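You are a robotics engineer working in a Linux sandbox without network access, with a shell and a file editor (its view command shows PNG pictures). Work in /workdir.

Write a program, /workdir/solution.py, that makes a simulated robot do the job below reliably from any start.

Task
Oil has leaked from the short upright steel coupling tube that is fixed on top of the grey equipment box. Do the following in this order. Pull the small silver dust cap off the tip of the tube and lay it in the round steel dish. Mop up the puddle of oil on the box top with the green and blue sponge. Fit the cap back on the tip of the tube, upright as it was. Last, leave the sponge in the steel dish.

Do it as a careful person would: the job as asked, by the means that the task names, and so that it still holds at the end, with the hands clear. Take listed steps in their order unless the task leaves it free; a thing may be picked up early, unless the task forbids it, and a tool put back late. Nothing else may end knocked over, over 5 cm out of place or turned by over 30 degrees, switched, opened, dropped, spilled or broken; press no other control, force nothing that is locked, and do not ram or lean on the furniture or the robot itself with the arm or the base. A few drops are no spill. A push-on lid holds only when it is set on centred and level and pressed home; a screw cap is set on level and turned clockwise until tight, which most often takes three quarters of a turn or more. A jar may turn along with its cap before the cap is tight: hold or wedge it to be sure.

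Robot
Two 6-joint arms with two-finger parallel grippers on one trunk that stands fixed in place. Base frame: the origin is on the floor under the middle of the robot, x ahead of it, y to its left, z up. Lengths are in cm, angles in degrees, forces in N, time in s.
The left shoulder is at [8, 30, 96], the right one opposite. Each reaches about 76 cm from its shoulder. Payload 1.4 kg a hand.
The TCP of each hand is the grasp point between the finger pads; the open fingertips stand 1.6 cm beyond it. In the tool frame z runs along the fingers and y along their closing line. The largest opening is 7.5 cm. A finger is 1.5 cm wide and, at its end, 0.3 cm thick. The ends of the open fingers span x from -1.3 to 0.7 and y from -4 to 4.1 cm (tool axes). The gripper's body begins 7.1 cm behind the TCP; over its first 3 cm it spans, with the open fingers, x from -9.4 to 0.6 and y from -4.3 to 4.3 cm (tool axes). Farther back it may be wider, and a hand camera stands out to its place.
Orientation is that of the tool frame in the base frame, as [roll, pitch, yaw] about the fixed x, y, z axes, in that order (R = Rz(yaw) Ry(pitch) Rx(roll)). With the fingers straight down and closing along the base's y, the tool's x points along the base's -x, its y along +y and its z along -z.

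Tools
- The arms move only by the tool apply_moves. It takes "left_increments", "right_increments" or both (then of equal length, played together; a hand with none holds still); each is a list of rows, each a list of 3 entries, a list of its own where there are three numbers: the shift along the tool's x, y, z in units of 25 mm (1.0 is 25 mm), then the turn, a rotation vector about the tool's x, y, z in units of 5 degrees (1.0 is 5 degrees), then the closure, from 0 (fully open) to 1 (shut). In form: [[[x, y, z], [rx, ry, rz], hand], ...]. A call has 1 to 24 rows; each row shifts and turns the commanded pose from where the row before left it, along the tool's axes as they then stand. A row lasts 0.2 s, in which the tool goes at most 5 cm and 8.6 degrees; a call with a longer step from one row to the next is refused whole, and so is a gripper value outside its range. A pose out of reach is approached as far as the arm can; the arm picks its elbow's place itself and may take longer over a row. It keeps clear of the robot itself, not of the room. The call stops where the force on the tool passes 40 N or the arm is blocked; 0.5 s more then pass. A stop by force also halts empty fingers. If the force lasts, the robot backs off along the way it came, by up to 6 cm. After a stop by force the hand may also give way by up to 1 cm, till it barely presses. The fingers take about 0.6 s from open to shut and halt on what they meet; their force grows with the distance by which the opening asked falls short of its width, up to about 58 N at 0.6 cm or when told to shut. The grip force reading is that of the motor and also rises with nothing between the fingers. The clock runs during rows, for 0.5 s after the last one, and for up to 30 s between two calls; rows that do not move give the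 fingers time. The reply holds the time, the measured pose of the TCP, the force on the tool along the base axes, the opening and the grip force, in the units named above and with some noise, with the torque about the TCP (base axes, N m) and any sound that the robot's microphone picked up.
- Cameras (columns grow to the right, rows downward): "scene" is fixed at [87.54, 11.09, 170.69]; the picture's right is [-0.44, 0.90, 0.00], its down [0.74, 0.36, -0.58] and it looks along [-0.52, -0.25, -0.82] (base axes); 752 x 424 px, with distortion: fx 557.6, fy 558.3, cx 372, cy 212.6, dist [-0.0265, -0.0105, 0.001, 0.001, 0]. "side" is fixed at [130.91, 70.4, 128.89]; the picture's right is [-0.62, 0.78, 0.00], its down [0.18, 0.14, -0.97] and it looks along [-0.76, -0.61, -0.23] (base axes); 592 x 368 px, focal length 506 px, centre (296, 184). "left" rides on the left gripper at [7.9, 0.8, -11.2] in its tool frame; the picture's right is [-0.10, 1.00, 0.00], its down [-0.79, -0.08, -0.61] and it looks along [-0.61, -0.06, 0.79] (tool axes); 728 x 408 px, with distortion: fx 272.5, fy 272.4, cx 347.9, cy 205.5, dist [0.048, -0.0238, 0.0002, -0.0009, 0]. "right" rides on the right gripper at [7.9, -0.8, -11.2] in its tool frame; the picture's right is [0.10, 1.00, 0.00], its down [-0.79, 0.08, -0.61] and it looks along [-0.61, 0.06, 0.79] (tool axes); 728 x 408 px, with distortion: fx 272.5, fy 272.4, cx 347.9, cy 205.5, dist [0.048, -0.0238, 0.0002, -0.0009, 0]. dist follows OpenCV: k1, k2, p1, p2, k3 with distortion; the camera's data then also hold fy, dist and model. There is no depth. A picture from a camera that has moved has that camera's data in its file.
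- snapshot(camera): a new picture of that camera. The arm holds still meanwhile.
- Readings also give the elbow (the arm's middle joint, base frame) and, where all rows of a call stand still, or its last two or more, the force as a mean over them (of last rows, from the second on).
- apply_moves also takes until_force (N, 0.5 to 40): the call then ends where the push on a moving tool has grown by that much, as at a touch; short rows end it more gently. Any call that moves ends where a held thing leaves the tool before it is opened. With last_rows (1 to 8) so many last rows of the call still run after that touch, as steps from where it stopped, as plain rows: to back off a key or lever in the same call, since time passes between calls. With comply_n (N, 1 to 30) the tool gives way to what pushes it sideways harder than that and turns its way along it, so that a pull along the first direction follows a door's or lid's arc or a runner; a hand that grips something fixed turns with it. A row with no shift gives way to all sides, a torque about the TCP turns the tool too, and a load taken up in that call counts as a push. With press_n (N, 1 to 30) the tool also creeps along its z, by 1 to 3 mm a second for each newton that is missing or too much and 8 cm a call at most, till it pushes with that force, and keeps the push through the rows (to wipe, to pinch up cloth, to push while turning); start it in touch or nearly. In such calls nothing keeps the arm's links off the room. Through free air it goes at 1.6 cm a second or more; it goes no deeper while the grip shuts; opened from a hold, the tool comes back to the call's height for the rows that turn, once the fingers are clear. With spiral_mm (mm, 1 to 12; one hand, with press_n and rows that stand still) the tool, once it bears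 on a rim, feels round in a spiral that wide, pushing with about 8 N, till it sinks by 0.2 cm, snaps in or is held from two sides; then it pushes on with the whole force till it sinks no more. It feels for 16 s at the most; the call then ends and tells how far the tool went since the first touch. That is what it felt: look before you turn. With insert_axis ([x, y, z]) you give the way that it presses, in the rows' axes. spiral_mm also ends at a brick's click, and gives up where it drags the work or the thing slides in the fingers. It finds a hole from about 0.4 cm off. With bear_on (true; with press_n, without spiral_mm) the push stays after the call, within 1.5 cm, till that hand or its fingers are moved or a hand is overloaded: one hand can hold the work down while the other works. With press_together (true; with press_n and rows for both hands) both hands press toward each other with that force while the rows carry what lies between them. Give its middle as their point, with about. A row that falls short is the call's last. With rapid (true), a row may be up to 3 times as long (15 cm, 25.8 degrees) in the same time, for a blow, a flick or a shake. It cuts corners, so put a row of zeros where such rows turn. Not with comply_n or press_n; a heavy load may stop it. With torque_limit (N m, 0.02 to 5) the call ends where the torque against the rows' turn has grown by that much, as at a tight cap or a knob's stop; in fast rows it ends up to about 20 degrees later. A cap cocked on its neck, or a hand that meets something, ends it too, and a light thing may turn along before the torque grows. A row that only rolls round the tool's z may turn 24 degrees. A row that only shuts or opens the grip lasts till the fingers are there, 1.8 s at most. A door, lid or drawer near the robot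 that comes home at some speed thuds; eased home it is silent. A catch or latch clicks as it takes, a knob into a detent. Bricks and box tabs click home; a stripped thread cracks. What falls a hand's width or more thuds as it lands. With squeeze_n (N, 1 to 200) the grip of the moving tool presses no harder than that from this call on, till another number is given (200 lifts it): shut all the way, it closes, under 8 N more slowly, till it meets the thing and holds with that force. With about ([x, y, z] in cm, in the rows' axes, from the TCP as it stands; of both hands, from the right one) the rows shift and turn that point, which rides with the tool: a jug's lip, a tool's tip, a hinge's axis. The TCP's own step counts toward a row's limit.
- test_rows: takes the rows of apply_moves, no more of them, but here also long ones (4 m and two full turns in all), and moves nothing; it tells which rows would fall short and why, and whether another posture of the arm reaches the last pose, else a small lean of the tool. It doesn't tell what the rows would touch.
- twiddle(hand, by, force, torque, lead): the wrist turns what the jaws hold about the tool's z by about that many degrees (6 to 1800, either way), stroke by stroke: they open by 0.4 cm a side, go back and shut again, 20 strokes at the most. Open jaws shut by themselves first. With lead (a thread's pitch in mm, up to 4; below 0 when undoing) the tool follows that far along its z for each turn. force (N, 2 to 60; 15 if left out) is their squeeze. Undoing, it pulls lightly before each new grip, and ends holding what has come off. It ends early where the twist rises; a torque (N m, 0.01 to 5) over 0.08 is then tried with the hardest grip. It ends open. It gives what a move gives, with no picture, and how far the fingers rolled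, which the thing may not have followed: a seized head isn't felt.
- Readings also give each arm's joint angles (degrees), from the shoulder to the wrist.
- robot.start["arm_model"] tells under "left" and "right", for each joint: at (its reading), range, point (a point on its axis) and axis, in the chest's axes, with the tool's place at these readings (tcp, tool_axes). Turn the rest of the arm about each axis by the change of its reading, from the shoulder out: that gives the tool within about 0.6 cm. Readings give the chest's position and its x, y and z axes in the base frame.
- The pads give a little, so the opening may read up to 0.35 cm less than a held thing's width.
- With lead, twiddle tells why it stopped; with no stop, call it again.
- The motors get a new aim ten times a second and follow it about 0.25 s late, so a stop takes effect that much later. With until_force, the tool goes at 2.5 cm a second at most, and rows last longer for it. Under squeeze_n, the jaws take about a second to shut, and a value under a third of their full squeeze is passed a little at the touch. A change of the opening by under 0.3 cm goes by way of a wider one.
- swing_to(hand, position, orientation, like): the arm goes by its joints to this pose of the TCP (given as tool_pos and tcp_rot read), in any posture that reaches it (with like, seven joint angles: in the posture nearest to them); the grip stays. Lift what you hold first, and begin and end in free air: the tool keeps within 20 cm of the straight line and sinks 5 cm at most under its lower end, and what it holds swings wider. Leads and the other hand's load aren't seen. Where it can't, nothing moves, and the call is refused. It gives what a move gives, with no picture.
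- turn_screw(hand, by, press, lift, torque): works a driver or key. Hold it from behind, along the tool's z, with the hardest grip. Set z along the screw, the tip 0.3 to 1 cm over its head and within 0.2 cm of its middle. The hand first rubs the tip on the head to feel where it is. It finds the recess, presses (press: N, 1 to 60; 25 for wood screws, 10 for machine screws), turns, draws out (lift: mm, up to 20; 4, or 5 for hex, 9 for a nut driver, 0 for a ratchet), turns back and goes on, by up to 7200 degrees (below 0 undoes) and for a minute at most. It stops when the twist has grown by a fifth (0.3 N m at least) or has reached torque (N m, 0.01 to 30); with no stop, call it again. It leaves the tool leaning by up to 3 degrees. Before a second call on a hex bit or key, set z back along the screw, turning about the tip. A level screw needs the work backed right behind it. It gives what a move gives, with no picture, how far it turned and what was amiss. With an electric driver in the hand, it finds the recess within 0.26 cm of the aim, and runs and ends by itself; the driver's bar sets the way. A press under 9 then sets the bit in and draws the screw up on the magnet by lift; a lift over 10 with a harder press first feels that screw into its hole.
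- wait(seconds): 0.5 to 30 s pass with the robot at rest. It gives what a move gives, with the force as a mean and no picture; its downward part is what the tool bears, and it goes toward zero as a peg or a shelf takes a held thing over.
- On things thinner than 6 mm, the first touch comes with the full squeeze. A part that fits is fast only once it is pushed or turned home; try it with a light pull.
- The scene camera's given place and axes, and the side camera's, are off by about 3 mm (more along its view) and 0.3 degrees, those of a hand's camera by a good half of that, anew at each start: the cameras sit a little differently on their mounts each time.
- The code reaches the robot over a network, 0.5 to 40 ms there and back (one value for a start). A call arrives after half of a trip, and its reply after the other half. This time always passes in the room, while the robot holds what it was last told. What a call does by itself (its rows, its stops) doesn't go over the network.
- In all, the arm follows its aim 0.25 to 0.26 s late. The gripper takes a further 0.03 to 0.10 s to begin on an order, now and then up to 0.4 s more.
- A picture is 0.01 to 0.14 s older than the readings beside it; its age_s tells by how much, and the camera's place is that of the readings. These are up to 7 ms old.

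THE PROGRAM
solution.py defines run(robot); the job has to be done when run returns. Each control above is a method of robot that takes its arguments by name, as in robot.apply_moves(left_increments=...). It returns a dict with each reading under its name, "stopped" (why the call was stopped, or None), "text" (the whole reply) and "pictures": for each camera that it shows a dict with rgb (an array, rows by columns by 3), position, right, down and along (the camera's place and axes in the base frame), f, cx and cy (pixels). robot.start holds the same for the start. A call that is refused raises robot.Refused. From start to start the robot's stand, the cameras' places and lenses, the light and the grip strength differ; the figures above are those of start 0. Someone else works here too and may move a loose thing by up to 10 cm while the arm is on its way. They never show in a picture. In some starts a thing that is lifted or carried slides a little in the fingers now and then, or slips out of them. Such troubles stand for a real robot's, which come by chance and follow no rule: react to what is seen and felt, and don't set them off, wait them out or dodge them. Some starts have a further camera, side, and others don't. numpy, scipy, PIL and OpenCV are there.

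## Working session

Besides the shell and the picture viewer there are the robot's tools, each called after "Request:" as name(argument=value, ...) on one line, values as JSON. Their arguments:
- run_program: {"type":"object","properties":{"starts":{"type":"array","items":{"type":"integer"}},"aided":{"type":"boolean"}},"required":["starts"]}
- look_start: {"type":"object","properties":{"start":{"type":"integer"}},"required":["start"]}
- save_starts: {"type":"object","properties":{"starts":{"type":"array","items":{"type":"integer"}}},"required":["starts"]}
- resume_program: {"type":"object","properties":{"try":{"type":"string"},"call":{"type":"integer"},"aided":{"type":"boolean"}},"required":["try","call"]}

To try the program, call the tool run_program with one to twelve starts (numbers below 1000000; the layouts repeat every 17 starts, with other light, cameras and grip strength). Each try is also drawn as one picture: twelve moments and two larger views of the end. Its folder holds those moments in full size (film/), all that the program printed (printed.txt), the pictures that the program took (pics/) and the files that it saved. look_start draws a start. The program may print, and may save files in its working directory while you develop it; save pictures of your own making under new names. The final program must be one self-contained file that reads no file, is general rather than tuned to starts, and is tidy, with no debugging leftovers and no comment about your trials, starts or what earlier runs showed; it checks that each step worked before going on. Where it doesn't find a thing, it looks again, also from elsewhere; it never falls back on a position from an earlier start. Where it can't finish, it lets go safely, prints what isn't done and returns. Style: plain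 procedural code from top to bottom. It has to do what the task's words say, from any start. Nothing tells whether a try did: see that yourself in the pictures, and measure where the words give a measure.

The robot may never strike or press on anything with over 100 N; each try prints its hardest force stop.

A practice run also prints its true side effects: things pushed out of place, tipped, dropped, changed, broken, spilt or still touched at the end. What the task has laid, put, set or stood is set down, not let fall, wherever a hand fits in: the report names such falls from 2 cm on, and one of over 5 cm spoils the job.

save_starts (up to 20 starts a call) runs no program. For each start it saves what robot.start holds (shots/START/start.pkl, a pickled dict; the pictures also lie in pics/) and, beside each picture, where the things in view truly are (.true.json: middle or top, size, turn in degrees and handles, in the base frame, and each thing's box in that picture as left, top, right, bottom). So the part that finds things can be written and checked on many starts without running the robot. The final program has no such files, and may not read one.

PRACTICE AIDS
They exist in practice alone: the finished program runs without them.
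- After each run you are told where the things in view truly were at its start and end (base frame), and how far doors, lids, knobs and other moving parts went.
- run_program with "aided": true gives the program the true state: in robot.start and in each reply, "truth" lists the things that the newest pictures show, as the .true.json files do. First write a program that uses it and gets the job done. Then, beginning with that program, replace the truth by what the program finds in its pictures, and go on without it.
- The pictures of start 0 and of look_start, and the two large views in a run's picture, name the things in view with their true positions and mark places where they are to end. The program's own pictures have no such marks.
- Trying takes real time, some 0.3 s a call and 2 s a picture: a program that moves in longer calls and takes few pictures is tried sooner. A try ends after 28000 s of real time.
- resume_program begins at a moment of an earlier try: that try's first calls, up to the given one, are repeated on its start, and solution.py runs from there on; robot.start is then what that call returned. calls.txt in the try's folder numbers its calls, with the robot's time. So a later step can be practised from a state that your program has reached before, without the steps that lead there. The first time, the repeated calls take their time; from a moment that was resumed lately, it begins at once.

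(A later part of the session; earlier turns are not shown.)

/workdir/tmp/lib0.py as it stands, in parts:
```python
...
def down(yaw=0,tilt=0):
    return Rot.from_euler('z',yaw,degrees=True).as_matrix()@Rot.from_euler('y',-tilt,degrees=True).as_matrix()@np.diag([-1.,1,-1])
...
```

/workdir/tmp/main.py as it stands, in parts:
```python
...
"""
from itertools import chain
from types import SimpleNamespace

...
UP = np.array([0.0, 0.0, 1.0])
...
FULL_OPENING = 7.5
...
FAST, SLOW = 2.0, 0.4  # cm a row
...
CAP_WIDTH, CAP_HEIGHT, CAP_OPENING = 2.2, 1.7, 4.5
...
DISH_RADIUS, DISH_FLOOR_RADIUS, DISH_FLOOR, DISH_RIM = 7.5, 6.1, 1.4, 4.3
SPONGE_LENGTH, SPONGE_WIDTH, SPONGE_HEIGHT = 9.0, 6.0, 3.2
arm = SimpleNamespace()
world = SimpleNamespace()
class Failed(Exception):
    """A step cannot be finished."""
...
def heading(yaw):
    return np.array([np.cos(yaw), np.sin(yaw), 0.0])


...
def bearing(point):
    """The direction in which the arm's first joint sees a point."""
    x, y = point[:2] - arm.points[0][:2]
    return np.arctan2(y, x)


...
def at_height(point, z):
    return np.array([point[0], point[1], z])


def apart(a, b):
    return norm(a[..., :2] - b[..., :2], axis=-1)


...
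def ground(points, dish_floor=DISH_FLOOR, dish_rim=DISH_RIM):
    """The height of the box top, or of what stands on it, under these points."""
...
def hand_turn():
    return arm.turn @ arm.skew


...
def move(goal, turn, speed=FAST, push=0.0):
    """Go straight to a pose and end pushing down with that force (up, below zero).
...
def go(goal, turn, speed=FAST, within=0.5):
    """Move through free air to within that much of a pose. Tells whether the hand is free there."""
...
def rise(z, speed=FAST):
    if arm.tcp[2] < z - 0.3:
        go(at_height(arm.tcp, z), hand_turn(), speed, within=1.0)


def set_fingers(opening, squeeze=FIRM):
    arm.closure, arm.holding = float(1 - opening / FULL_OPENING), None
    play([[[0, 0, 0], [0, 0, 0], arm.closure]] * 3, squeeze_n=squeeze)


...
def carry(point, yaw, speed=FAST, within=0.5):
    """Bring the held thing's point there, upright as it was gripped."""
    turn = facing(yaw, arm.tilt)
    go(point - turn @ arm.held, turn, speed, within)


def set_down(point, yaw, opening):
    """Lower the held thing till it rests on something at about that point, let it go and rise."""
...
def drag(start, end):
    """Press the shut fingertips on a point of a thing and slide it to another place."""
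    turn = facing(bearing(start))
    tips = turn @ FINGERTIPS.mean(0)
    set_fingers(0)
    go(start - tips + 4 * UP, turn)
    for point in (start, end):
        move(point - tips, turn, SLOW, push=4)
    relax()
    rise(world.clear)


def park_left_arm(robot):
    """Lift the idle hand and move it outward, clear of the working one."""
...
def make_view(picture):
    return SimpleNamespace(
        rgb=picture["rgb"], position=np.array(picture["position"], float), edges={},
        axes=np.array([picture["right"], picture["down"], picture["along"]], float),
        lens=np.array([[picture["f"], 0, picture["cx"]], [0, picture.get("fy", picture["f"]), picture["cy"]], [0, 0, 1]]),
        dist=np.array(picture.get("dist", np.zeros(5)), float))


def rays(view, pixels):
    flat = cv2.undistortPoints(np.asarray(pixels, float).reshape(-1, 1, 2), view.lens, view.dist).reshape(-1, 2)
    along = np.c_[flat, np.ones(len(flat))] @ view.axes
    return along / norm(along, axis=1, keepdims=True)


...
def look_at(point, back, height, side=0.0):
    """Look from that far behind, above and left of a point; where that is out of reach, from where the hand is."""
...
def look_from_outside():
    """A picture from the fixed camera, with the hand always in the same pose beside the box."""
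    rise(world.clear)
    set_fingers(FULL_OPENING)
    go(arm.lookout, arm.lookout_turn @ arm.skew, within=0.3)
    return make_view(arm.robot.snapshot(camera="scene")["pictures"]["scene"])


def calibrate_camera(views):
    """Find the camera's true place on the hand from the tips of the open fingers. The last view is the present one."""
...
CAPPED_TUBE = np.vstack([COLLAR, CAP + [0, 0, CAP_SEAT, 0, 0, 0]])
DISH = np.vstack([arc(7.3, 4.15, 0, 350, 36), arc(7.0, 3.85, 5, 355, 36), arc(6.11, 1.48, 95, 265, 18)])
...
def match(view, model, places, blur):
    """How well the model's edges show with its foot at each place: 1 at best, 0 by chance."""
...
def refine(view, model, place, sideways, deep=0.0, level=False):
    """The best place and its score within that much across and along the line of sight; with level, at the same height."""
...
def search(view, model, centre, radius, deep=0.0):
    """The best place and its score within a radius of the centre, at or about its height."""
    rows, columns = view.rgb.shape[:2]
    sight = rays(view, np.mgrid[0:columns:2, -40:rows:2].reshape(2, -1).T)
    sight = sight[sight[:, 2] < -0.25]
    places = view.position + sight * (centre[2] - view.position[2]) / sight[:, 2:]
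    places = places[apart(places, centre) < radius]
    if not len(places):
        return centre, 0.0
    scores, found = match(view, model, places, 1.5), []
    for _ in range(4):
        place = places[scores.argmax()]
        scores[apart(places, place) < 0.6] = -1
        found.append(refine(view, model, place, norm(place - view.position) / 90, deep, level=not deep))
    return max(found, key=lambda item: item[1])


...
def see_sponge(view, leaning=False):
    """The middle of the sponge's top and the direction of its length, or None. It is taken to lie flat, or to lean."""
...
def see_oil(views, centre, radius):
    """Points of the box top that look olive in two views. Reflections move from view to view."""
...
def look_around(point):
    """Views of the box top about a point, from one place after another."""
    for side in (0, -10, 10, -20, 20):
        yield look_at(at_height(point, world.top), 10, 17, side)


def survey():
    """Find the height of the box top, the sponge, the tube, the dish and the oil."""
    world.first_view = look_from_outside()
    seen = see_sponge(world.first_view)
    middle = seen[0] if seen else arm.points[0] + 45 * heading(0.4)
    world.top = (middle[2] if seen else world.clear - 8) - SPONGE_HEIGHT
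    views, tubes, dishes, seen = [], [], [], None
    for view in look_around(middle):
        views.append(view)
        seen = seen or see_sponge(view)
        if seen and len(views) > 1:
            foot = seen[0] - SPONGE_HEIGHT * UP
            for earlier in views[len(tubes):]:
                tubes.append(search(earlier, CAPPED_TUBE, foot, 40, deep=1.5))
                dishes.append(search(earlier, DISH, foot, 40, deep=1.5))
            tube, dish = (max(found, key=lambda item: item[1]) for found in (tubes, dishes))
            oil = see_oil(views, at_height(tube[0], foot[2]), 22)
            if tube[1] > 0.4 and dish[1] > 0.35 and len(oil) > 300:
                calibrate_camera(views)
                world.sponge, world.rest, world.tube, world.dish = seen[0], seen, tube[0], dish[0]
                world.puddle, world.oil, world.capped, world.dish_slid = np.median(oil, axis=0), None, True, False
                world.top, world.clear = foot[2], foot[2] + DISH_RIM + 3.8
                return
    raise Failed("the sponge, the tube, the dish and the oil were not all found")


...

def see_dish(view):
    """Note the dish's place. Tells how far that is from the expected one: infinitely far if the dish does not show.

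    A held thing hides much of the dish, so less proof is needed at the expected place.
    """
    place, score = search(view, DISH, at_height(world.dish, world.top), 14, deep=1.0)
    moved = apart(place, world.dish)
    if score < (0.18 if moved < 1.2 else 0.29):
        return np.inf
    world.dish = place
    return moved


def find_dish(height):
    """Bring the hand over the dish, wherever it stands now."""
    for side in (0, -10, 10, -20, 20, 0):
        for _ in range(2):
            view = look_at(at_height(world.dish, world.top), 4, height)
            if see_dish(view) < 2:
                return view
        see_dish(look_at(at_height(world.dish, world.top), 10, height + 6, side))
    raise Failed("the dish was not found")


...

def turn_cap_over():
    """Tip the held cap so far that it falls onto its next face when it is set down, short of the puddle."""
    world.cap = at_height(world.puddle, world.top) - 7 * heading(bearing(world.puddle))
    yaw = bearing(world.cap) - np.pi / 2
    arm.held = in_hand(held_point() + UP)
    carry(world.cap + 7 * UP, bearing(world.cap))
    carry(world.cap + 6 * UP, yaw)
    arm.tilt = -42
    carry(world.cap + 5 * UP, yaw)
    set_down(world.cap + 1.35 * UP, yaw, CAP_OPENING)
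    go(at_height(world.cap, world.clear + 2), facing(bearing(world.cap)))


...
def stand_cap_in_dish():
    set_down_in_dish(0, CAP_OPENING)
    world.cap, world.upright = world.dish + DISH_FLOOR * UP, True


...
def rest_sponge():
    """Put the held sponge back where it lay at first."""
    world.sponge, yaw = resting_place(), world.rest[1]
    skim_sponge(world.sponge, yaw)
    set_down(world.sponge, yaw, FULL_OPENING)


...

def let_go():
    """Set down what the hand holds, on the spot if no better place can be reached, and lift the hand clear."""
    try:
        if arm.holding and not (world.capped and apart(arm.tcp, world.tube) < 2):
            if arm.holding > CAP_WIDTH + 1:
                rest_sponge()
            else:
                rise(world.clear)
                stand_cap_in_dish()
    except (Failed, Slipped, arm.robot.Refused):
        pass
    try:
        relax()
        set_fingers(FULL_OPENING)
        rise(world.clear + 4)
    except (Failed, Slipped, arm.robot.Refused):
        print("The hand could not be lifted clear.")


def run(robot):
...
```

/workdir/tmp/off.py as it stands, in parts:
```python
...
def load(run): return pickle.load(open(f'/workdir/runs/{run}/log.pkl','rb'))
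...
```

```bash
cd /workdir; grep -v '^    \(move\|nudge\)' runs/027_start63/trace.txt | cut -c1-200
```

```text
      #1 t1.9 [39.98, -29.89, 88.55] [179.6, 0.7, -179.6] gap 7.48/0.1  cap[55.0, -21.5, 90.9]/0 sponge[42.4, -5.0, 88.2]/None
      #2 t4.5 [39.98, -29.89, 88.55] [179.6, 0.7, -179.6] gap 7.48/0.0  cap[55.0, -21.5, 90.9]/0 sponge[42.4, -5.0, 88.2]/None
== survey
      #3 t7.4 [39.94, -29.84, 98.39] [179.6, 0.7, -179.6] gap 7.48/0.1  cap[55.0, -21.5, 90.9]/0 sponge[42.4, -5.0, 88.2]/None
      #4 t8.5 [39.96, -29.88, 98.38] [179.6, 0.7, -179.7] gap 7.48/0.1  cap[55.0, -21.5, 90.9]/0 sponge[42.4, -5.0, 88.2]/None
      #5 t9.6 [39.9, -29.88, 98.57] [179.6, 0.6, -179.6] gap 7.48/0.0  cap[55.0, -21.5, 90.9]/0 sponge[42.4, -5.0, 88.2]/None
    shot 0 scene look_from_outside<survey
    see_sponge [] -> ([38.29 -1.92 80.54], 0.01)
      #7 t15.0 [30.86, -8.66, 94.5] [179.7, 29.9, -139.6] gap 7.48/0.1  cap[55.0, -21.5, 90.9]/0 sponge[42.4, -5.0, 88.2]/None
      #8 t15.9 [30.83, -8.51, 94.54] [179.8, 30.1, -139.4] gap 7.48/0.2  cap[55.0, -21.5, 90.9]/0 sponge[42.4, -5.0, 88.2]/None
    shot 1 right survey
    see_sponge [] -> ([41.73 -4.49 90.55], -0.02)
      #10 t18.6 [37.08, -16.06, 94.03] [179.1, 32.3, -156.1] gap 7.48/0.1  cap[55.0, -21.5, 90.9]/0 sponge[42.4, -5.0, 88.2]/None
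    shot 2 right survey
    search ['CAPPED_TUBE'] -> ([ 54.41 -20.83  87.29], 0.43)
    search ['DISH'] -> ([52.82 18.92 87.39], 0.33)
    search ['CAPPED_TUBE'] -> ([43.07 14.95 87.95], 0.26)
    search ['DISH'] -> ([47.42 22.32 86.9 ], 0.29)
    see_oil [] -> <(3218, 3)>
      #12 t21.6 [36.95, -16.04, 94.19] [179.1, 32.2, -156.0] gap 7.48/0.0  cap[55.0, -21.5, 90.9]/0 sponge[42.4, -5.0, 88.2]/None
      #13 t25.5 [24.23, -1.23, 93.95] [179.4, 32.3, -122.7] gap 7.48/0.1  cap[55.0, -21.5, 90.9]/0 sponge[42.4, -5.0, 88.2]/None
    shot 3 right survey
    search ['CAPPED_TUBE'] -> ([43.2  15.24 86.93], 0.31)
    search ['DISH'] -> ([46.86 27.16 88.07], 0.37)
    see_oil [] -> <(3218, 3)>
    camera_shift [-0.28  0.05  0.04]
== lay_cap_in_dish
== find_tube
      #15 t27.8 [24.14, -1.44, 95.34] [179.4, 32.3, -122.8] gap 7.48/0.1  cap[55.0, -21.5, 90.9]/0 sponge[42.4, -5.0, 88.2]/None
      #16 t33.2 [49.68, -20.9, 98.9] [178.8, 32.8, -168.2] gap 7.48/0.1  cap[55.0, -21.5, 90.9]/0 sponge[42.4, -5.0, 88.2]/None
      #17 t34.5 [50.4, -21.64, 99.02] [179.1, 33.1, -169.6] gap 7.48/0.1  cap[55.0, -21.5, 90.9]/0 sponge[42.4, -5.0, 88.2]/None
    shot 4 right find_tube<lay_cap_in_dish
    search ['COLLAR'] -> ([ 54.87 -21.54  87.66], 0.59)
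    refine ['CAPPED_TUBE'] -> ([ 54.87 -21.55  87.67], 0.54)
    refine ['BARE_TUBE'] -> ([ 54.87 -21.54  87.66], 0.52)
== pull_cap_off
== grip_cap_on_tube
      #19 t36.9 [50.47, -21.71, 99.03] [178.9, 33.1, -170.0] gap 4.5/0.1  cap[55.0, -21.5, 90.9]/0 sponge[42.4, -5.0, 88.2]/None
      #20 t39.8 [54.05, -21.69, 95.4] [179.3, 32.7, -170.5] gap 4.5/0.1  cap[55.0, -21.5, 90.9]/0 sponge[42.4, -5.0, 88.2]/None
      #21 t40.8 [54.46, -21.54, 95.99] [179.3, 33.5, -170.5] gap 4.5/0.1  cap[55.0, -21.5, 90.9]/0 sponge[42.4, -5.0, 88.2]/None
      #22 t41.7 [54.4, -21.63, 95.82] [179.3, 33.3, -170.5] gap 4.5/0.0  cap[55.0, -21.5, 90.9]/0 sponge[42.4, -5.0, 88.2]/None
      #23 t42.6 [54.18, -21.6, 95.46] [179.3, 32.8, -170.4] gap 4.5/0.1  cap[55.0, -21.5, 90.9]/0 sponge[42.4, -5.0, 88.2]/None
    shot 5 right grip_cap_on_tube<pull_cap_off<lay_cap_in_dish
    refine ['CAPPED_TUBE'] -> ([ 55.21 -21.39  87.29], 0.51)
      #25 t44.8 [54.6, -21.45, 92.82] [179.5, 33.1, -170.3] gap 4.5/0.0  cap[55.0, -21.5, 90.9]/0 sponge[42.4, -5.0, 88.2]/None
    shot 6 right grip_cap_on_tube<pull_cap_off<lay_cap_in_dish
    refine ['CAPPED_TUBE'] -> ([ 55.12 -21.26  87.31], 0.46)
      #27 t45.9 [54.47, -21.39, 92.56] [179.5, 33.0, -170.2] gap 4.5/0.1  cap[55.0, -21.5, 90.9]/0 sponge[42.4, -5.0, 88.2]/None
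      #28 t46.8 [54.45, -21.44, 92.63] [179.5, 32.8, -170.3] gap 4.5/0.1  cap[55.0, -21.5, 90.9]/0 sponge[42.4, -5.0, 88.2]/None
      #29 t47.7 [54.65, -21.34, 92.88] [179.5, 33.3, -170.2] gap 4.5/0.1  cap[55.0, -21.5, 90.9]/0 sponge[42.4, -5.0, 88.2]/None
      #30 t48.7 [54.54, -21.4, 92.76] [179.5, 32.9, -170.2] gap 4.5/0.1  cap[55.0, -21.5, 90.9]/0 sponge[42.4, -5.0, 88.2]/None
      #31 t50.9 [54.46, -21.29, 92.65] [179.4, 32.9, -170.2] gap 2.18/35.3  cap[55.0, -21.5, 90.9]/0 sponge[42.4, -5.0, 88.2]/None
    grasp [] -> True
    shot 7 right grip_cap_on_tube<pull_cap_off<lay_cap_in_dish
    refine ['COLLAR'] -> ([ 55.13 -21.2   87.33], 0.53)
      #33 t52.3 [54.47, -21.29, 92.81] [179.3, 33.0, -170.2] gap 2.19/35.1  cap[55.0, -21.5, 90.9]/0 sponge[42.4, -5.0, 88.2]/None
      #34 t53.6 [54.5, -21.29, 92.83] [179.4, 32.9, -170.2] gap 2.19/34.8  cap[55.0, -21.5, 90.9]/0 sponge[42.4, -5.0, 88.2]/None
      #35 t55.2 [56.17, -21.0, 96.31] [179.4, 39.1, -170.2] gap 2.18/34.6 ['heard: pop'] cap[56.8, -21.2, 94.4]/6 sponge[42.4, -5.0, 88.2]/None
      #36 t56.3 [56.0, -21.02, 96.13] [179.4, 38.7, -170.2] gap 2.18/35.6  cap[56.7, -21.2, 94.3]/6 sponge[42.4, -5.0, 88.2]/None
      #37 t58.0 [54.33, -21.3, 95.22] [179.5, 32.5, -170.2] gap 2.18/34.9  cap[54.9, -21.5, 93.5]/0 sponge[42.4, -5.0, 88.2]/None
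    shot 8 right pull_cap_off<lay_cap_in_dish
    track ['HELD_CAP'] -> ([ 55.08 -21.11  93.32], 0.43)
== set_down_in_dish
      #39 t59.4 [54.21, -21.34, 96.62] [179.5, 32.2, -170.2] gap 2.18/34.9  cap[54.7, -21.5, 94.9]/1 sponge[42.4, -5.0, 88.2]/None
      #40 t64.9 [48.62, 11.81, 96.14] [175.5, 53.1, -142.6] gap 2.18/35.2  cap[49.8, 11.5, 94.0]/20 sponge[42.4, -5.0, 88.2]/None
      #41 t68.4 [46.45, 26.48, 96.48] [179.1, 62.4, -126.3] gap 2.18/34.8  cap[47.9, 26.4, 94.1]/29 sponge[42.4, -5.0, 88.2]/None
    shot 9 right set_down_in_dish<stand_cap_in_dish<lay_cap_in_dish
    search ['DISH'] -> ([53.78 39.07 87.54], 0.32)
      #43 t69.8 [46.32, 26.19, 95.41] [179.2, 62.0, -126.3] gap 2.18/34.7  cap[47.7, 26.1, 92.8]/29 sponge[42.4, -5.0, 88.2]/None
      #44 t71.5 [46.49, 26.49, 96.93] [179.3, 64.0, -126.2] gap 2.18/34.8  cap[47.9, 26.4, 94.4]/31 sponge[42.4, -5.0, 88.2]/None
== let_go
== set_down_in_dish
      #45 t73.0 [46.51, 26.33, 96.54] [179.3, 63.5, -126.2] gap 2.18/34.9  cap[47.8, 26.3, 94.1]/30 sponge[42.4, -5.0, 88.2]/None
      #46 t74.5 [46.52, 26.48, 96.86] [179.3, 64.0, -126.2] gap 7.5/0.0  cap[55.7, 27.0, 87.7]/90 sponge[42.4, -5.0, 88.2]/None
      #47 t76.0 [46.48, 26.48, 99.4] [179.3, 65.9, -126.2] gap 7.5/0.1  cap[58.5, 26.3, 87.7]/90 sponge[42.4, -5.0, 88.2]/None
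```

```bash
cd /workdir/tmp; cat > d12.py <<'E'
from off import *
import glob,json
from multiprocessing import Pool
from PIL import Image
def one(run):
    f=sorted(glob.glob(run+'/pics/*_scene.json'))
    if len(f)<2: return None
    p=json.load(open(f[1])); p['rgb']=np.array(Image.open(f[1][:-4]+'png').convert('RGB'))
    v=make_view(p); s=see_sponge(v)
    out=[run.split('/')[-1], None if s is None else s[0]]
    # true-height foot along the ray
    if s is None: c=np.array([45,-8,86.6])
    else: c=v.position+(s[0]-v.position)*(89.8-v.position[2])/(s[0][2]-v.position[2])-3.2*UP
    for dz in (0,0.8):
        q,sc=search(v,DISH,c+dz*UP,40)
        rows, columns = v.rgb.shape[:2]
        sight = rays(v, np.mgrid[0:columns:2, -40:rows:2].reshape(2, -1).T); sight = sight[sight[:, 2] < -0.25]
        places = v.position + sight * (c[2] - v.position[2]) / sight[:, 2:]
        places = places[(apart(places, c) < 40)&(apart(places,q)>5)]
        x=match(v,DISH,places,1.5); best=0
        for _ in range(4):
            r=places[x.argmax()]; x[apart(places,r)<0.6]=-1
            best=max(best,refine(v,DISH,r,norm(r-v.position)/90,level=True)[1])
        out+= [q,round(float(sc),2),round(float(best),2)]
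    return out
seen={}
for r in sorted(glob.glob('/workdir/runs/02[0-6]_*')): seen[r.split('_start')[-1]]=r
with Pool(2) as P:
    for o in P.map(one,list(seen.values())):
        if o: print(*o)
E
time python d12.py
```

```text
023_start1 [42.66 -9.99 90.4 ] [43.21  4.51 86.6 ] 0.66 0.4 [43.86  4.99 87.4 ] 0.67 0.4
020_start10 [ 42.94 -11.04  91.19] [42.85  4.61 86.6 ] 0.52 0.29 [43.46  3.98 87.4 ] 0.54 0.29
020_start11 [43.43 -5.55 92.66] [43.13  9.43 86.6 ] 0.59 0.24 [43.43  9.53 87.4 ] 0.59 0.24
022_start12 [42.96 -5.49 89.68] [44.   9.6 86.6] 0.65 0.37 [44.46  9.15 87.4 ] 0.65 0.21
021_start13 [43.59 -4.13 91.58] [43.63  9.83 86.6 ] 0.63 0.24 [44.05 10.11 87.4 ] 0.67 0.24
020_start14 [42.95 -6.66 90.73] [43.2   9.21 86.6 ] 0.55 0.27 [43.85  8.19 87.4 ] 0.58 0.27
020_start8 [42.84 -3.85 91.64] [43.41 10.04 86.6 ] 0.64 0.23 [43.51 10.37 87.4 ] 0.61 0.23
023_start9 [ 47.75 -10.47  91.65] [47.77  6.39 86.6 ] 0.44 0.24 [48.14  5.51 87.4 ] 0.49 0.24
021_start6 None [48.55  5.18 86.6 ] 0.53 0.32 [48.54  4.53 87.4 ] 0.54 0.32
022_start7 [43.67 -9.88 91.98] [43.85  5.7  86.6 ] 0.56 0.28 [44.3  5.6 87.4] 0.56 0.28
023_start2 [42.32 -4.07 91.63] [43.06 10.01 86.6 ] 0.5 0.26 [43.38 10.21 87.4 ] 0.49 0.26
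025_start3 [48.17 -8.82 91.52] [48.26  4.41 86.6 ] 0.57 0.34 [48.72  5.1  87.4 ] 0.6 0.32
023_start4 [42.01 -8.82 91.55] [43.3   4.93 86.6 ] 0.49 0.28 [43.12  5.23 87.4 ] 0.51 0.28
023_start5 [41.88 -4.92 90.45] [42.58  9.45 86.6 ] 0.6 0.31 [43.03 10.04 87.4 ] 0.64 0.31
024_start44 [42.94 -9.76 90.33] [43.19  4.95 86.6 ] 0.48 0.18 [43.96  4.87 87.4 ] 0.46 0.18
024_start45 [41.29 -5.45 87.82] [43.42 10.23 86.6 ] 0.58 0.26 [43.91 10.28 87.4 ] 0.58 0.26
024_start46 [43.44 -4.4  90.84] [43.64  9.94 86.6 ] 0.65 0.32 [44.33 10.15 87.4 ] 0.63 0.32
024_start47 [41.38 -5.3  88.87] [42.91 10.1  86.6 ] 0.61 0.24 [43.44 10.31 87.4 ] 0.61 0.24
024_start48 [44.01 -4.92 92.67] [43.27 10.38 86.6 ] 0.56 0.23 [43.72 10.2  87.4 ] 0.56 0.23
024_start49 [42.11 -4.97 90.5 ] [42.59  9.95 86.6 ] 0.55 0.2 [43.17 10.04 87.4 ] 0.56 0.2
024_start50 [42.65 -4.83 89.23] [43.93 10.47 86.6 ] 0.64 0.38 [44.47 11.1  87.4 ] 0.64 0.38
024_start51 [48.6  -9.07 90.48] [48.81  5.44 86.6 ] 0.54 0.26 [49.58  5.89 87.4 ] 0.54 0.25
024_start52 [43.63 -8.46 90.6 ] [44.69  5.71 86.6 ] 0.53 0.23 [44.6   6.23 87.4 ] 0.54 0.23
024_start53 [42.26 -6.21 88.83] [43.84  9.15 86.6 ] 0.56 0.27 [44.41  9.35 87.4 ] 0.55 0.27
025_start20 [ 49.15 -10.3   91.49] [48.32  4.84 86.6 ] 0.43 0.23 [49.64  4.31 87.4 ] 0.38 0.23
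025_start22 [40.95 -5.82 87.34] [43.33  9.93 86.6 ] 0.58 0.27 [43.88 10.   87.4 ] 0.58 0.27
025_start25 [42.38 -5.79 88.38] [42.99  9.89 86.6 ] 0.69 0.2 [42.61 10.14 87.4 ] 0.68 0.2
025_start29 [42.96 -4.15 91.14] [43.14  9.81 86.6 ] 0.6 0.33 [43.73 10.38 87.4 ] 0.63 0.25
025_start34 [46.15 -9.22 87.26] [48.12  5.33 86.6 ] 0.58 0.3 [48.44  4.83 87.4 ] 0.59 0.3
025_start37 [ 48.28 -10.39  91.15] [48.54  5.54 86.6 ] 0.51 0.23 [48.99  4.8  87.4 ] 0.51 0.23
025_start41 [43.21 -8.82 90.6 ] [44.14  5.8  86.6 ] 0.45 0.21 [44.12  5.97 87.4 ] 0.47 0.21
026_start54 [46.97 -9.52 91.28] [48.58  4.48 86.6 ] 0.62 0.27 [48.07  4.84 87.4 ] 0.65 0.27
026_start55 [ 43.03 -11.2   92.06] [43.83  4.25 86.6 ] 0.43 0.32 [43.9   3.81 87.4 ] 0.44 0.32
026_start56 [42.5  -5.93 91.89] [43.28 10.21 86.6 ] 0.56 0.3 [43.38  9.5  87.4 ] 0.55 0.3
026_start57 [47.32 -8.64 90.96] [48.31  5.39 86.6 ] 0.49 0.25 [48.1   5.83 87.4 ] 0.51 0.25
026_start58 [ 43.54 -10.63  91.6 ] [43.67  4.05 86.6 ] 0.44 0.18 [44.31  4.2  87.4 ] 0.44 0.18
026_start59 [42.87 -5.63 91.81] [42.58 10.03 86.6 ] 0.51 0.25 [42.63  9.66 87.4 ] 0.56 0.25
026_start60 [47.82 -8.93 91.14] [48.48  4.75 86.6 ] 0.57 0.29 [48.63  5.4  87.4 ] 0.56 0.2
026_start61 [43.4  -8.86 92.28] [43.22  3.94 86.6 ] 0.5 0.3 [43.33  4.36 87.4 ] 0.53 0.3
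026_start62 [44.45 -3.86 91.17] [43.79 10.66 86.6 ] 0.5 0.19 [44.65 10.75 87.4 ] 0.52 0.19
026_start63 [38.29 -1.92 80.54] [44.22 10.35 86.6 ] 0.67 0.36 [44.63  9.93 87.4 ] 0.67 0.28
026_start64 [42.52 -4.99 89.59] [43.57  9.93 86.6 ] 0.65 0.24 [43.9   9.49 87.4 ] 0.63 0.24
026_start65 [43.68 -4.82 91.26] [43.49 10.05 86.6 ] 0.46 0.19 [44.12 10.03 87.4 ] 0.48 0.19
real	0m26.678s
user	0m44.800s
sys	0m2.806s
```

```bash
cd /workdir/tmp; python - <<'E'
s=open('main.py').read()
def rep(a,b):
    global s
    assert s.count(a)==1,(s.count(a),a)
    s=s.replace(a,b)
rep('''    """The best place and its score within a radius of the centre, at or about its height."""
''','''    """The best place and its score within a radius of the centre, at or about its height.

    Places seen at a shallow angle are left out: there any level edges pass for a round thing.
    """
''')
rep("sight = sight[sight[:, 2] < -0.25]","sight = sight[sight[:, 2] < -0.4]")
rep('''    rise(world.clear)
    set_fingers(FULL_OPENING)
    go(arm.lookout,''','''    rise(world.clear)
    if not arm.holding:
        set_fingers(FULL_OPENING)
    go(arm.lookout,''')
rep('''    world.top = (middle[2] if seen else world.clear - 8) - SPONGE_HEIGHT
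    views, tubes, dishes, seen = [], [], [], None
    for view in look_around(middle):
        views.append(view)
        seen = seen or see_sponge(view)
        if seen and len(views) > 1:
            foot = seen[0] - SPONGE_HEIGHT * UP
            for earlier in views[len(tubes):]:
                tubes.append(search(earlier, CAPPED_TUBE, foot, 40, deep=1.5))
                dishes.append(search(earlier, DISH, foot, 40, deep=1.5))
            tube, dish = (max(found, key=lambda item: item[1]) for found in (tubes, dishes))
            oil = see_oil(views, at_height(tube[0], foot[2]), 22)
            if tube[1] > 0.4 and dish[1] > 0.35 and len(oil) > 300:
                calibrate_camera(views)
                world.sponge, world.rest, world.tube, world.dish = seen[0], seen, tube[0], dish[0]
                world.puddle, world.oil, world.capped, world.dish_slid = np.median(oil, axis=0), None, True, False
                world.top, world.clear = foot[2], foot[2] + DISH_RIM + 3.8
                return
    raise Failed("the sponge, the tube, the dish and the oil were not all found")
''','''    world.top = max(seen[0][2] if seen else 0, world.clear - 8) - SPONGE_HEIGHT  # a rough guess, kept on the high side
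    views, tubes, dishes, seen = [], [], [], None
    for view in look_around(middle):
        views.append(view)
        seen = seen or see_sponge(view)
        if not seen:
            continue
        foot = seen[0] - SPONGE_HEIGHT * UP
        world.top = foot[2]
        tubes += [search(new, CAPPED_TUBE, foot, 40, deep=1.5) for new in views[len(tubes):]]
        dishes += [search(new, DISH, foot, 40, deep=1.5) for new in ([world.first_view] + views)[len(dishes):]]
        tube, dish = (max(found, key=lambda item: item[1]) for found in (tubes, dishes))
        oil = see_oil(views, at_height(tube[0], world.top), 22)
        if tube[1] > 0.4 and dish[1] > 0.35 and len(oil) > 300:
            calibrate_camera(views)
            world.sponge, world.rest, world.tube, world.dish = seen[0], seen, tube[0], dish[0]
            world.puddle, world.oil, world.capped, world.dish_slid = np.median(oil, axis=0), None, True, False
            world.clear = world.top + DISH_RIM + 3.8
            find_dish(11)
            return
    raise Failed("the sponge, the tube, the dish and the oil were not all found")
''')
rep('''def see_dish(view):
''','''def see_dish(view, radius=14):
''')
rep('''    place, score = search(view, DISH, at_height(world.dish, world.top), 14, deep=1.0)
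    moved = apart''','''    place, score = search(view, DISH, at_height(world.dish, world.top), radius, deep=1.0)
    moved = apart''')
rep('''    for side in (0, -10, 10, -20, 20, 0):
        for _ in range(2):
            view = look_at(at_height(world.dish, world.top), 4, height)
            if see_dish(view) < 2:
                return view
        see_dish(look_at(at_height(world.dish, world.top), 10, height + 6, side))
''','''    for side in (None, 0, -10, 10, None):
        for _ in range(2):
            view = look_at(at_height(world.dish, world.top), 4, height)
            if see_dish(view) < 2:
                return view
        if side is None:
            see_dish(look_from_outside(), 40)
        else:
            see_dish(look_at(at_height(world.dish, world.top), 10, height + 6, side))
''')
rep('''def turn_cap_over():
    """Tip the held cap so far that it falls onto its next face when it is set down, short of the puddle."""
    world.cap = at_height(world.puddle, world.top) - 7 * heading(bearing(world.puddle))
''','''def spare_place():
    """A free place on the box top, short of the puddle."""
    return at_height(world.puddle, world.top) - 7 * heading(bearing(world.puddle))


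def turn_cap_over():
    """Tip the held cap so far that it falls onto its next face when it is set down."""
    world.cap = spare_place()
''')
rep('''def let_go():
    """Set down what the hand holds, on the spot if no better place can be reached, and lift the hand clear."""
    try:
        if arm.holding and not (world.capped and apart(arm.tcp, world.tube) < 2):
            if arm.holding > CAP_WIDTH + 1:
                rest_sponge()
            else:
                rise(world.clear)
                stand_cap_in_dish()
    except (Failed, Slipped, arm.robot.Refused):
        pass
    try:
''','''def stand_cap_aside():
    place = spare_place()
    rise(world.clear)
    carry(place + 6 * UP, bearing(place))
    set_down(place, bearing(place), CAP_OPENING)


def lower_on_the_spot():
    move(at_height(arm.tcp, ground(arm.tcp) + 2), hand_turn(), SLOW)


def let_go():
    """Set down what the hand holds, in the best place that it can reach, and lift the hand clear."""
    ways = []
    if arm.holding and arm.holding > CAP_WIDTH + 1:
        ways = [rest_sponge, lower_on_the_spot]
    elif arm.holding and not world.capped:
        ways = [stand_cap_in_dish, stand_cap_aside, lower_on_the_spot]
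    for way in ways:
        with suppress(Failed, Slipped, arm.robot.Refused):
            if arm.holding:
                way()
    try:
''')
rep('''from itertools import chain
''','''from contextlib import suppress
from itertools import chain
''')
open('main.py','w').write(s)
E
python -c "import main"; awk 'length>125' main.py; grep -n "world.capped" main.py
```

```text
719:            world.puddle, world.oil, world.capped, world.dish_slid = np.median(oil, axis=0), None, True, False
733:            world.capped = refine(view, CAPPED_TUBE, place, 0.2)[1] > refine(view, BARE_TUBE, place, 0.2)[1] - 0.15
882:            world.capped = False
1019:            world.capped = True
1039:    return world.capped and arm.heard == "snap"
1045:        if world.capped:
1057:        if world.capped:
1068:    if not world.capped:
1218:    elif arm.holding and not world.capped:
```

```bash
cd /workdir; cat > tmp/giveup.py <<'E'

# ======== practice-only: make a step fail while something is held
_see_dish = see_dish
def see_dish(view, radius=14):
    x = arm.lookout  # which fault: by the start's readings
    if _FAULT[0] == "cap" and arm.holding: return np.inf
    if _FAULT[0] == "sponge" and arm.holding and arm.holding > 4: return np.inf
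    return _see_dish(view, radius)
_FAULT = [None]
_run2 = run
def run(robot):
    cap = [o for o in robot.start["truth"] if "dust cap" in o["name"]][0]["centre"]
    _FAULT[0] = "cap" if cap[0] > 58 else "sponge" if cap[1] < -25 else None
    print("fault", _FAULT[0])
    _run2(robot)
E
cat tmp/main.py tmp/dev.py tmp/giveup.py > solution.py
```

```text
(no output)
```

Request:
run_program(starts=[63,60,61], aided=true)

```text
start 63: the program ran to its end; ended at 252 s after 141 calls; force stops 0; side effects: none; picture: runs/028_start63/film.png
truly, at the start (base frame, cm): coupling dust cap middle [55.0, -21.5, 90.9], turned 0.0 degrees; parts dish top [43.4, 10.0, 88.0], turned 0.0 degrees; sponge middle [42.4, -5.0, 88.2]; pendant power switch middle [31.1, 15.0, 79.5], turned to 90.0 degrees (shut 0.0, open 90.0); round locating nest middle [38.0, 36.0, 90.7], turned 0.0 degrees; steel parts dish middle [43.4, 10.0, 88.7], turned 0.0 degrees; antenna middle [55.3, -26.7, 70.0], turned to 0.0 degrees (shut 0.0, open 180.0); sealed kit pack middle [54.3, 35.5, 87.9], turned 0.0 degrees; sealed kit pack middle [54.5, 35.5, 90.6], turned 1.0 degrees; cordless control pendant middle [30.8, 6.0, 67.5], turned -90.0 degrees; pendant stop button middle [31.1, -3.0, 80.3], slid to 0.0 (shut 0.0, open 0.5); emergency stop button middle [68.7, -27.7, 74.9], slid to 0.0 (shut 0.0, open 0.6); blue reset button middle [68.8, -25.6, 68.7], slid to -0.0 (shut 0.0, open 0.3); oblong locating nest middle [71.9, 36.5, 90.7], turned 1.0 degrees
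truly, at the end (base frame, cm): coupling dust cap middle [55.0, -21.5, 90.9], turned 0.0 degrees; parts dish top [43.4, 10.0, 88.0], turned 0.0 degrees; sponge middle [44.1, 10.3, 89.6]; steel parts dish middle [43.4, 10.0, 88.7], turned 0.0 degrees; round locating nest middle [38.0, 36.0, 90.7], turned 0.0 degrees; pendant stop button middle [31.1, -3.0, 80.3], slid to 0.0 (shut 0.0, open 0.5); pendant power switch middle [31.1, 15.0, 79.5], turned to 90.0 degrees (shut 0.0, open 90.0); sealed kit pack middle [54.5, 35.5, 90.6], turned 1.0 degrees; sealed kit pack middle [54.3, 35.5, 87.9], turned 0.0 degrees; cordless control pendant middle [30.8, 6.0, 67.5], turned -90.0 degrees; oblong locating nest middle [71.9, 36.5, 90.7], turned 1.0 degrees
truly, parts that move: pendant power switch turns from 0 (shut) to 90 (open) degrees: 90 at the start, 90 to 90 on the way, 90 at the end; antenna turns from 0 (shut) to 180 (open) degrees: 0 at the start, 0 to 0 on the way, 0 at the end; pendant stop button slides from 0 (shut) to 5 (open) mm: 0 at the start, 0 to 0 on the way, 0 at the end; emergency stop button slides from 0 (shut) to 6 (open) mm: 0 at the start, 0 to 0 on the way, 0 at the end; blue reset button slides from 0 (shut) to 3 (open) mm: -0 at the start, -0 to -0 on the way, -0 at the end
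fault None
calls 141 t 251.6 cpu 7 sounds [(26, 'pop'), (113, 'snap')] stops []

start 60: the program ran to its end; ended at 178 s after 119 calls; force stops 0; side effects: none; picture: runs/028_start60/film.png
truly, at the start (base frame, cm): coupling dust cap middle [60.0, -26.5, 90.9], turned 0.0 degrees; parts dish top [48.4, 5.0, 88.0], turned 0.0 degrees; sponge middle [47.4, -10.0, 88.2]; round locating nest middle [43.0, 31.0, 90.7], turned 0.0 degrees; pendant power switch middle [36.1, 10.0, 79.5], turned to 90.0 degrees (shut 0.0, open 90.0); pendant stop button middle [36.1, -8.0, 80.3], slid to 0.0 (shut 0.0, open 0.5); antenna middle [60.3, -31.7, 70.0], turned to 0.0 degrees (shut 0.0, open 180.0); sealed kit pack middle [59.3, 30.5, 87.9], turned 0.0 degrees; sealed kit pack middle [59.5, 30.5, 90.6], turned 1.0 degrees; steel parts dish middle [48.4, 5.0, 88.7], turned 0.0 degrees; cordless control pendant middle [35.8, 1.0, 67.5], turned -90.0 degrees; emergency stop button middle [73.7, -32.7, 74.9], slid to 0.0 (shut 0.0, open 0.6); blue reset button middle [73.8, -30.6, 68.7], slid to -0.0 (shut 0.0, open 0.3)
truly, at the end (base frame, cm): coupling dust cap middle [45.5, -22.1, 87.4], turned 7.0 degrees; parts dish top [48.4, 5.0, 88.0], turned 0.0 degrees; sponge middle [47.4, -10.0, 88.2]; round locating nest middle [43.0, 31.0, 90.7], turned 0.0 degrees; pendant stop button middle [36.1, -8.0, 80.3], slid to 0.0 (shut 0.0, open 0.5); steel parts dish middle [48.4, 5.0, 88.7], turned 0.0 degrees; sealed kit pack middle [59.5, 30.5, 90.6], turned 1.0 degrees; sealed kit pack middle [59.3, 30.5, 87.9], turned 0.0 degrees; pendant power switch middle [36.1, 10.0, 79.5], turned to 90.0 degrees (shut 0.0, open 90.0); cordless control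 pendant middle [35.8, 1.0, 67.5], turned -90.0 degrees
truly, parts that move: pendant power switch turns from 0 (shut) to 90 (open) degrees: 90 at the start, 90 to 90 on the way, 90 at the end; pendant stop button slides from 0 (shut) to 5 (open) mm: 0 at the start, 0 to 0 on the way, 0 at the end; antenna turns from 0 (shut) to 180 (open) degrees: 0 at the start, 0 to 0 on the way, 0 at the end; emergency stop button slides from 0 (shut) to 6 (open) mm: 0 at the start, 0 to 0 on the way, 0 at the end; blue reset button slides from 0 (shut) to 3 (open) mm: -0 at the start, -0 to -0 on the way, -0 at the end
fault cap
Stopped, as the dish was not found. Not done: lay the cap in the dish, mop up the oil, fit the cap back on, leave the sponge in the dish.
calls 119 t 178.2 cpu 6 sounds [(33, 'pop')] stops []

start 61: the program ran to its end; ended at 306 s after 195 calls; force stops 0; side effects: none; picture: runs/028_start61/film.png
truly, at the start (base frame, cm): coupling dust cap middle [55.0, -26.5, 90.9], turned 0.0 degrees; parts dish top [43.4, 5.0, 88.0], turned 0.0 degrees; sponge middle [42.4, -10.0, 88.2]; round locating nest middle [38.0, 31.0, 90.7], turned 0.0 degrees; sealed kit pack middle [54.3, 30.5, 87.9], turned 0.0 degrees; sealed kit pack middle [54.5, 30.5, 90.6], turned 1.0 degrees; antenna middle [55.3, -31.7, 70.0], turned to 0.0 degrees (shut 0.0, open 180.0); pendant stop button middle [31.1, -8.0, 80.3], slid to 0.0 (shut 0.0, open 0.5); emergency stop button middle [68.7, -32.7, 74.9], slid to 0.0 (shut 0.0, open 0.6); blue reset button middle [68.8, -30.6, 68.7], slid to -0.0 (shut 0.0, open 0.3); steel parts dish middle [43.4, 5.0, 88.7], turned 0.0 degrees; oblong locating nest middle [71.9, 31.5, 90.7], turned 1.0 degrees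; cordless control pendant middle [30.8, 1.0, 67.5], turned -90.0 degrees; equipment box isolator middle [78.3, -18.5, 69.0], turned to 90.0 degrees (shut 0.0, open 90.0)
truly, at the end (base frame, cm): coupling dust cap middle [55.0, -26.5, 90.9], turned 5.0 degrees; parts dish top [43.4, 5.0, 88.0], turned 0.0 degrees; sponge middle [42.5, -10.6, 88.2]; round locating nest middle [38.0, 31.0, 90.7], turned 0.0 degrees; steel parts dish middle [43.4, 5.0, 88.7], turned 0.0 degrees; sealed kit pack middle [54.5, 30.5, 90.6], turned 1.0 degrees; sealed kit pack middle [54.3, 30.5, 87.9], turned 0.0 degrees; cordless control pendant middle [30.8, 1.0, 67.5], turned -90.0 degrees; oblong locating nest middle [71.9, 31.5, 90.7], turned 1.0 degrees
truly, parts that move: antenna turns from 0 (shut) to 180 (open) degrees: 0 at the start, 0 to 0 on the way, 0 at the end; pendant stop button slides from 0 (shut) to 5 (open) mm: 0 at the start, 0 to 0 on the way, 0 at the end; emergency stop button slides from 0 (shut) to 6 (open) mm: 0 at the start, 0 to 0 on the way, 0 at the end; blue reset button slides from 0 (shut) to 3 (open) mm: -0 at the start, -0 to -0 on the way, -0 at the end; equipment box isolator turns from 0 (shut) to 90 (open) degrees: 90 at the start, 90 to 90 on the way, 90 at the end; pendant power switch turns from 0 (shut) to 90 (open) degrees: 90 at the start, 90 to 90 on the way, 90 at the end
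fault sponge
Stopped, as the dish was not found. Not done: leave the sponge in the dish.
calls 195 t 305.7 cpu 8 sounds [(29, 'pop'), (128, 'snap')] stops []
```

```bash
cd /workdir; cp tmp/main.py tmp/main_v9.py; cp tmp/main.py solution.py; sed -n '/== survey/,/== lay_cap/p' runs/028_start63/trace.txt | grep -v '^    \(move\|nudge\)' | cut -c1-110
```

```text
== survey
      #3 t7.4 [39.93, -29.85, 98.42] [179.6, 0.3, -179.6] gap 7.48/0.0  cap[55.0, -21.5, 90.9]/0 sponge[42.4, 
      #4 t8.5 [39.94, -29.86, 98.43] [179.6, 0.4, -179.6] gap 7.48/0.1  cap[55.0, -21.5, 90.9]/0 sponge[42.4, 
      #5 t9.7 [40.03, -29.86, 98.49] [179.5, 0.6, -179.7] gap 7.48/0.2  cap[55.0, -21.5, 90.9]/0 sponge[42.4, 
    shot 0 scene look_from_outside<survey
    see_sponge [] -> ([38.27 -1.91 80.5 ], 0.01)
      #7 t14.5 [30.75, -8.63, 104.37] [179.8, 29.8, -139.5] gap 7.48/0.1  cap[55.0, -21.5, 90.9]/0 sponge[42.4
    shot 1 right survey
    see_sponge [] -> ([41.85 -4.53 90.65], -0.02)
    search ['CAPPED_TUBE'] -> ([ 54.54 -20.95  87.21], 0.47)
    search ['DISH'] -> ([44.41 10.14 87.01], 0.67)
    search ['DISH'] -> ([42.94 10.16 87.55], 0.42)
    see_oil [] -> []
      #9 t18.3 [37.05, -15.93, 104.11] [179.2, 32.3, -155.9] gap 7.48/0.0  cap[55.0, -21.5, 90.9]/0 sponge[42.
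    shot 2 right survey
    search ['CAPPED_TUBE'] -> ([ 54.76 -21.45  87.19], 0.50)
    search ['DISH'] -> ([43.6   9.84 87.43], 0.56)
    see_oil [] -> <(2994, 3)>
    camera_shift [-0.31  0.09  0.04]
== find_dish
      #11 t24.0 [41.59, 7.18, 98.27] [179.3, 32.8, -134.4] gap 7.48/0.0  cap[55.0, -21.5, 90.9]/0 sponge[42.4,
    shot 3 right find_dish<survey
    search ['DISH'] -> ([43.05 11.08 87.65], 0.58)
== lay_cap_in_dish
```

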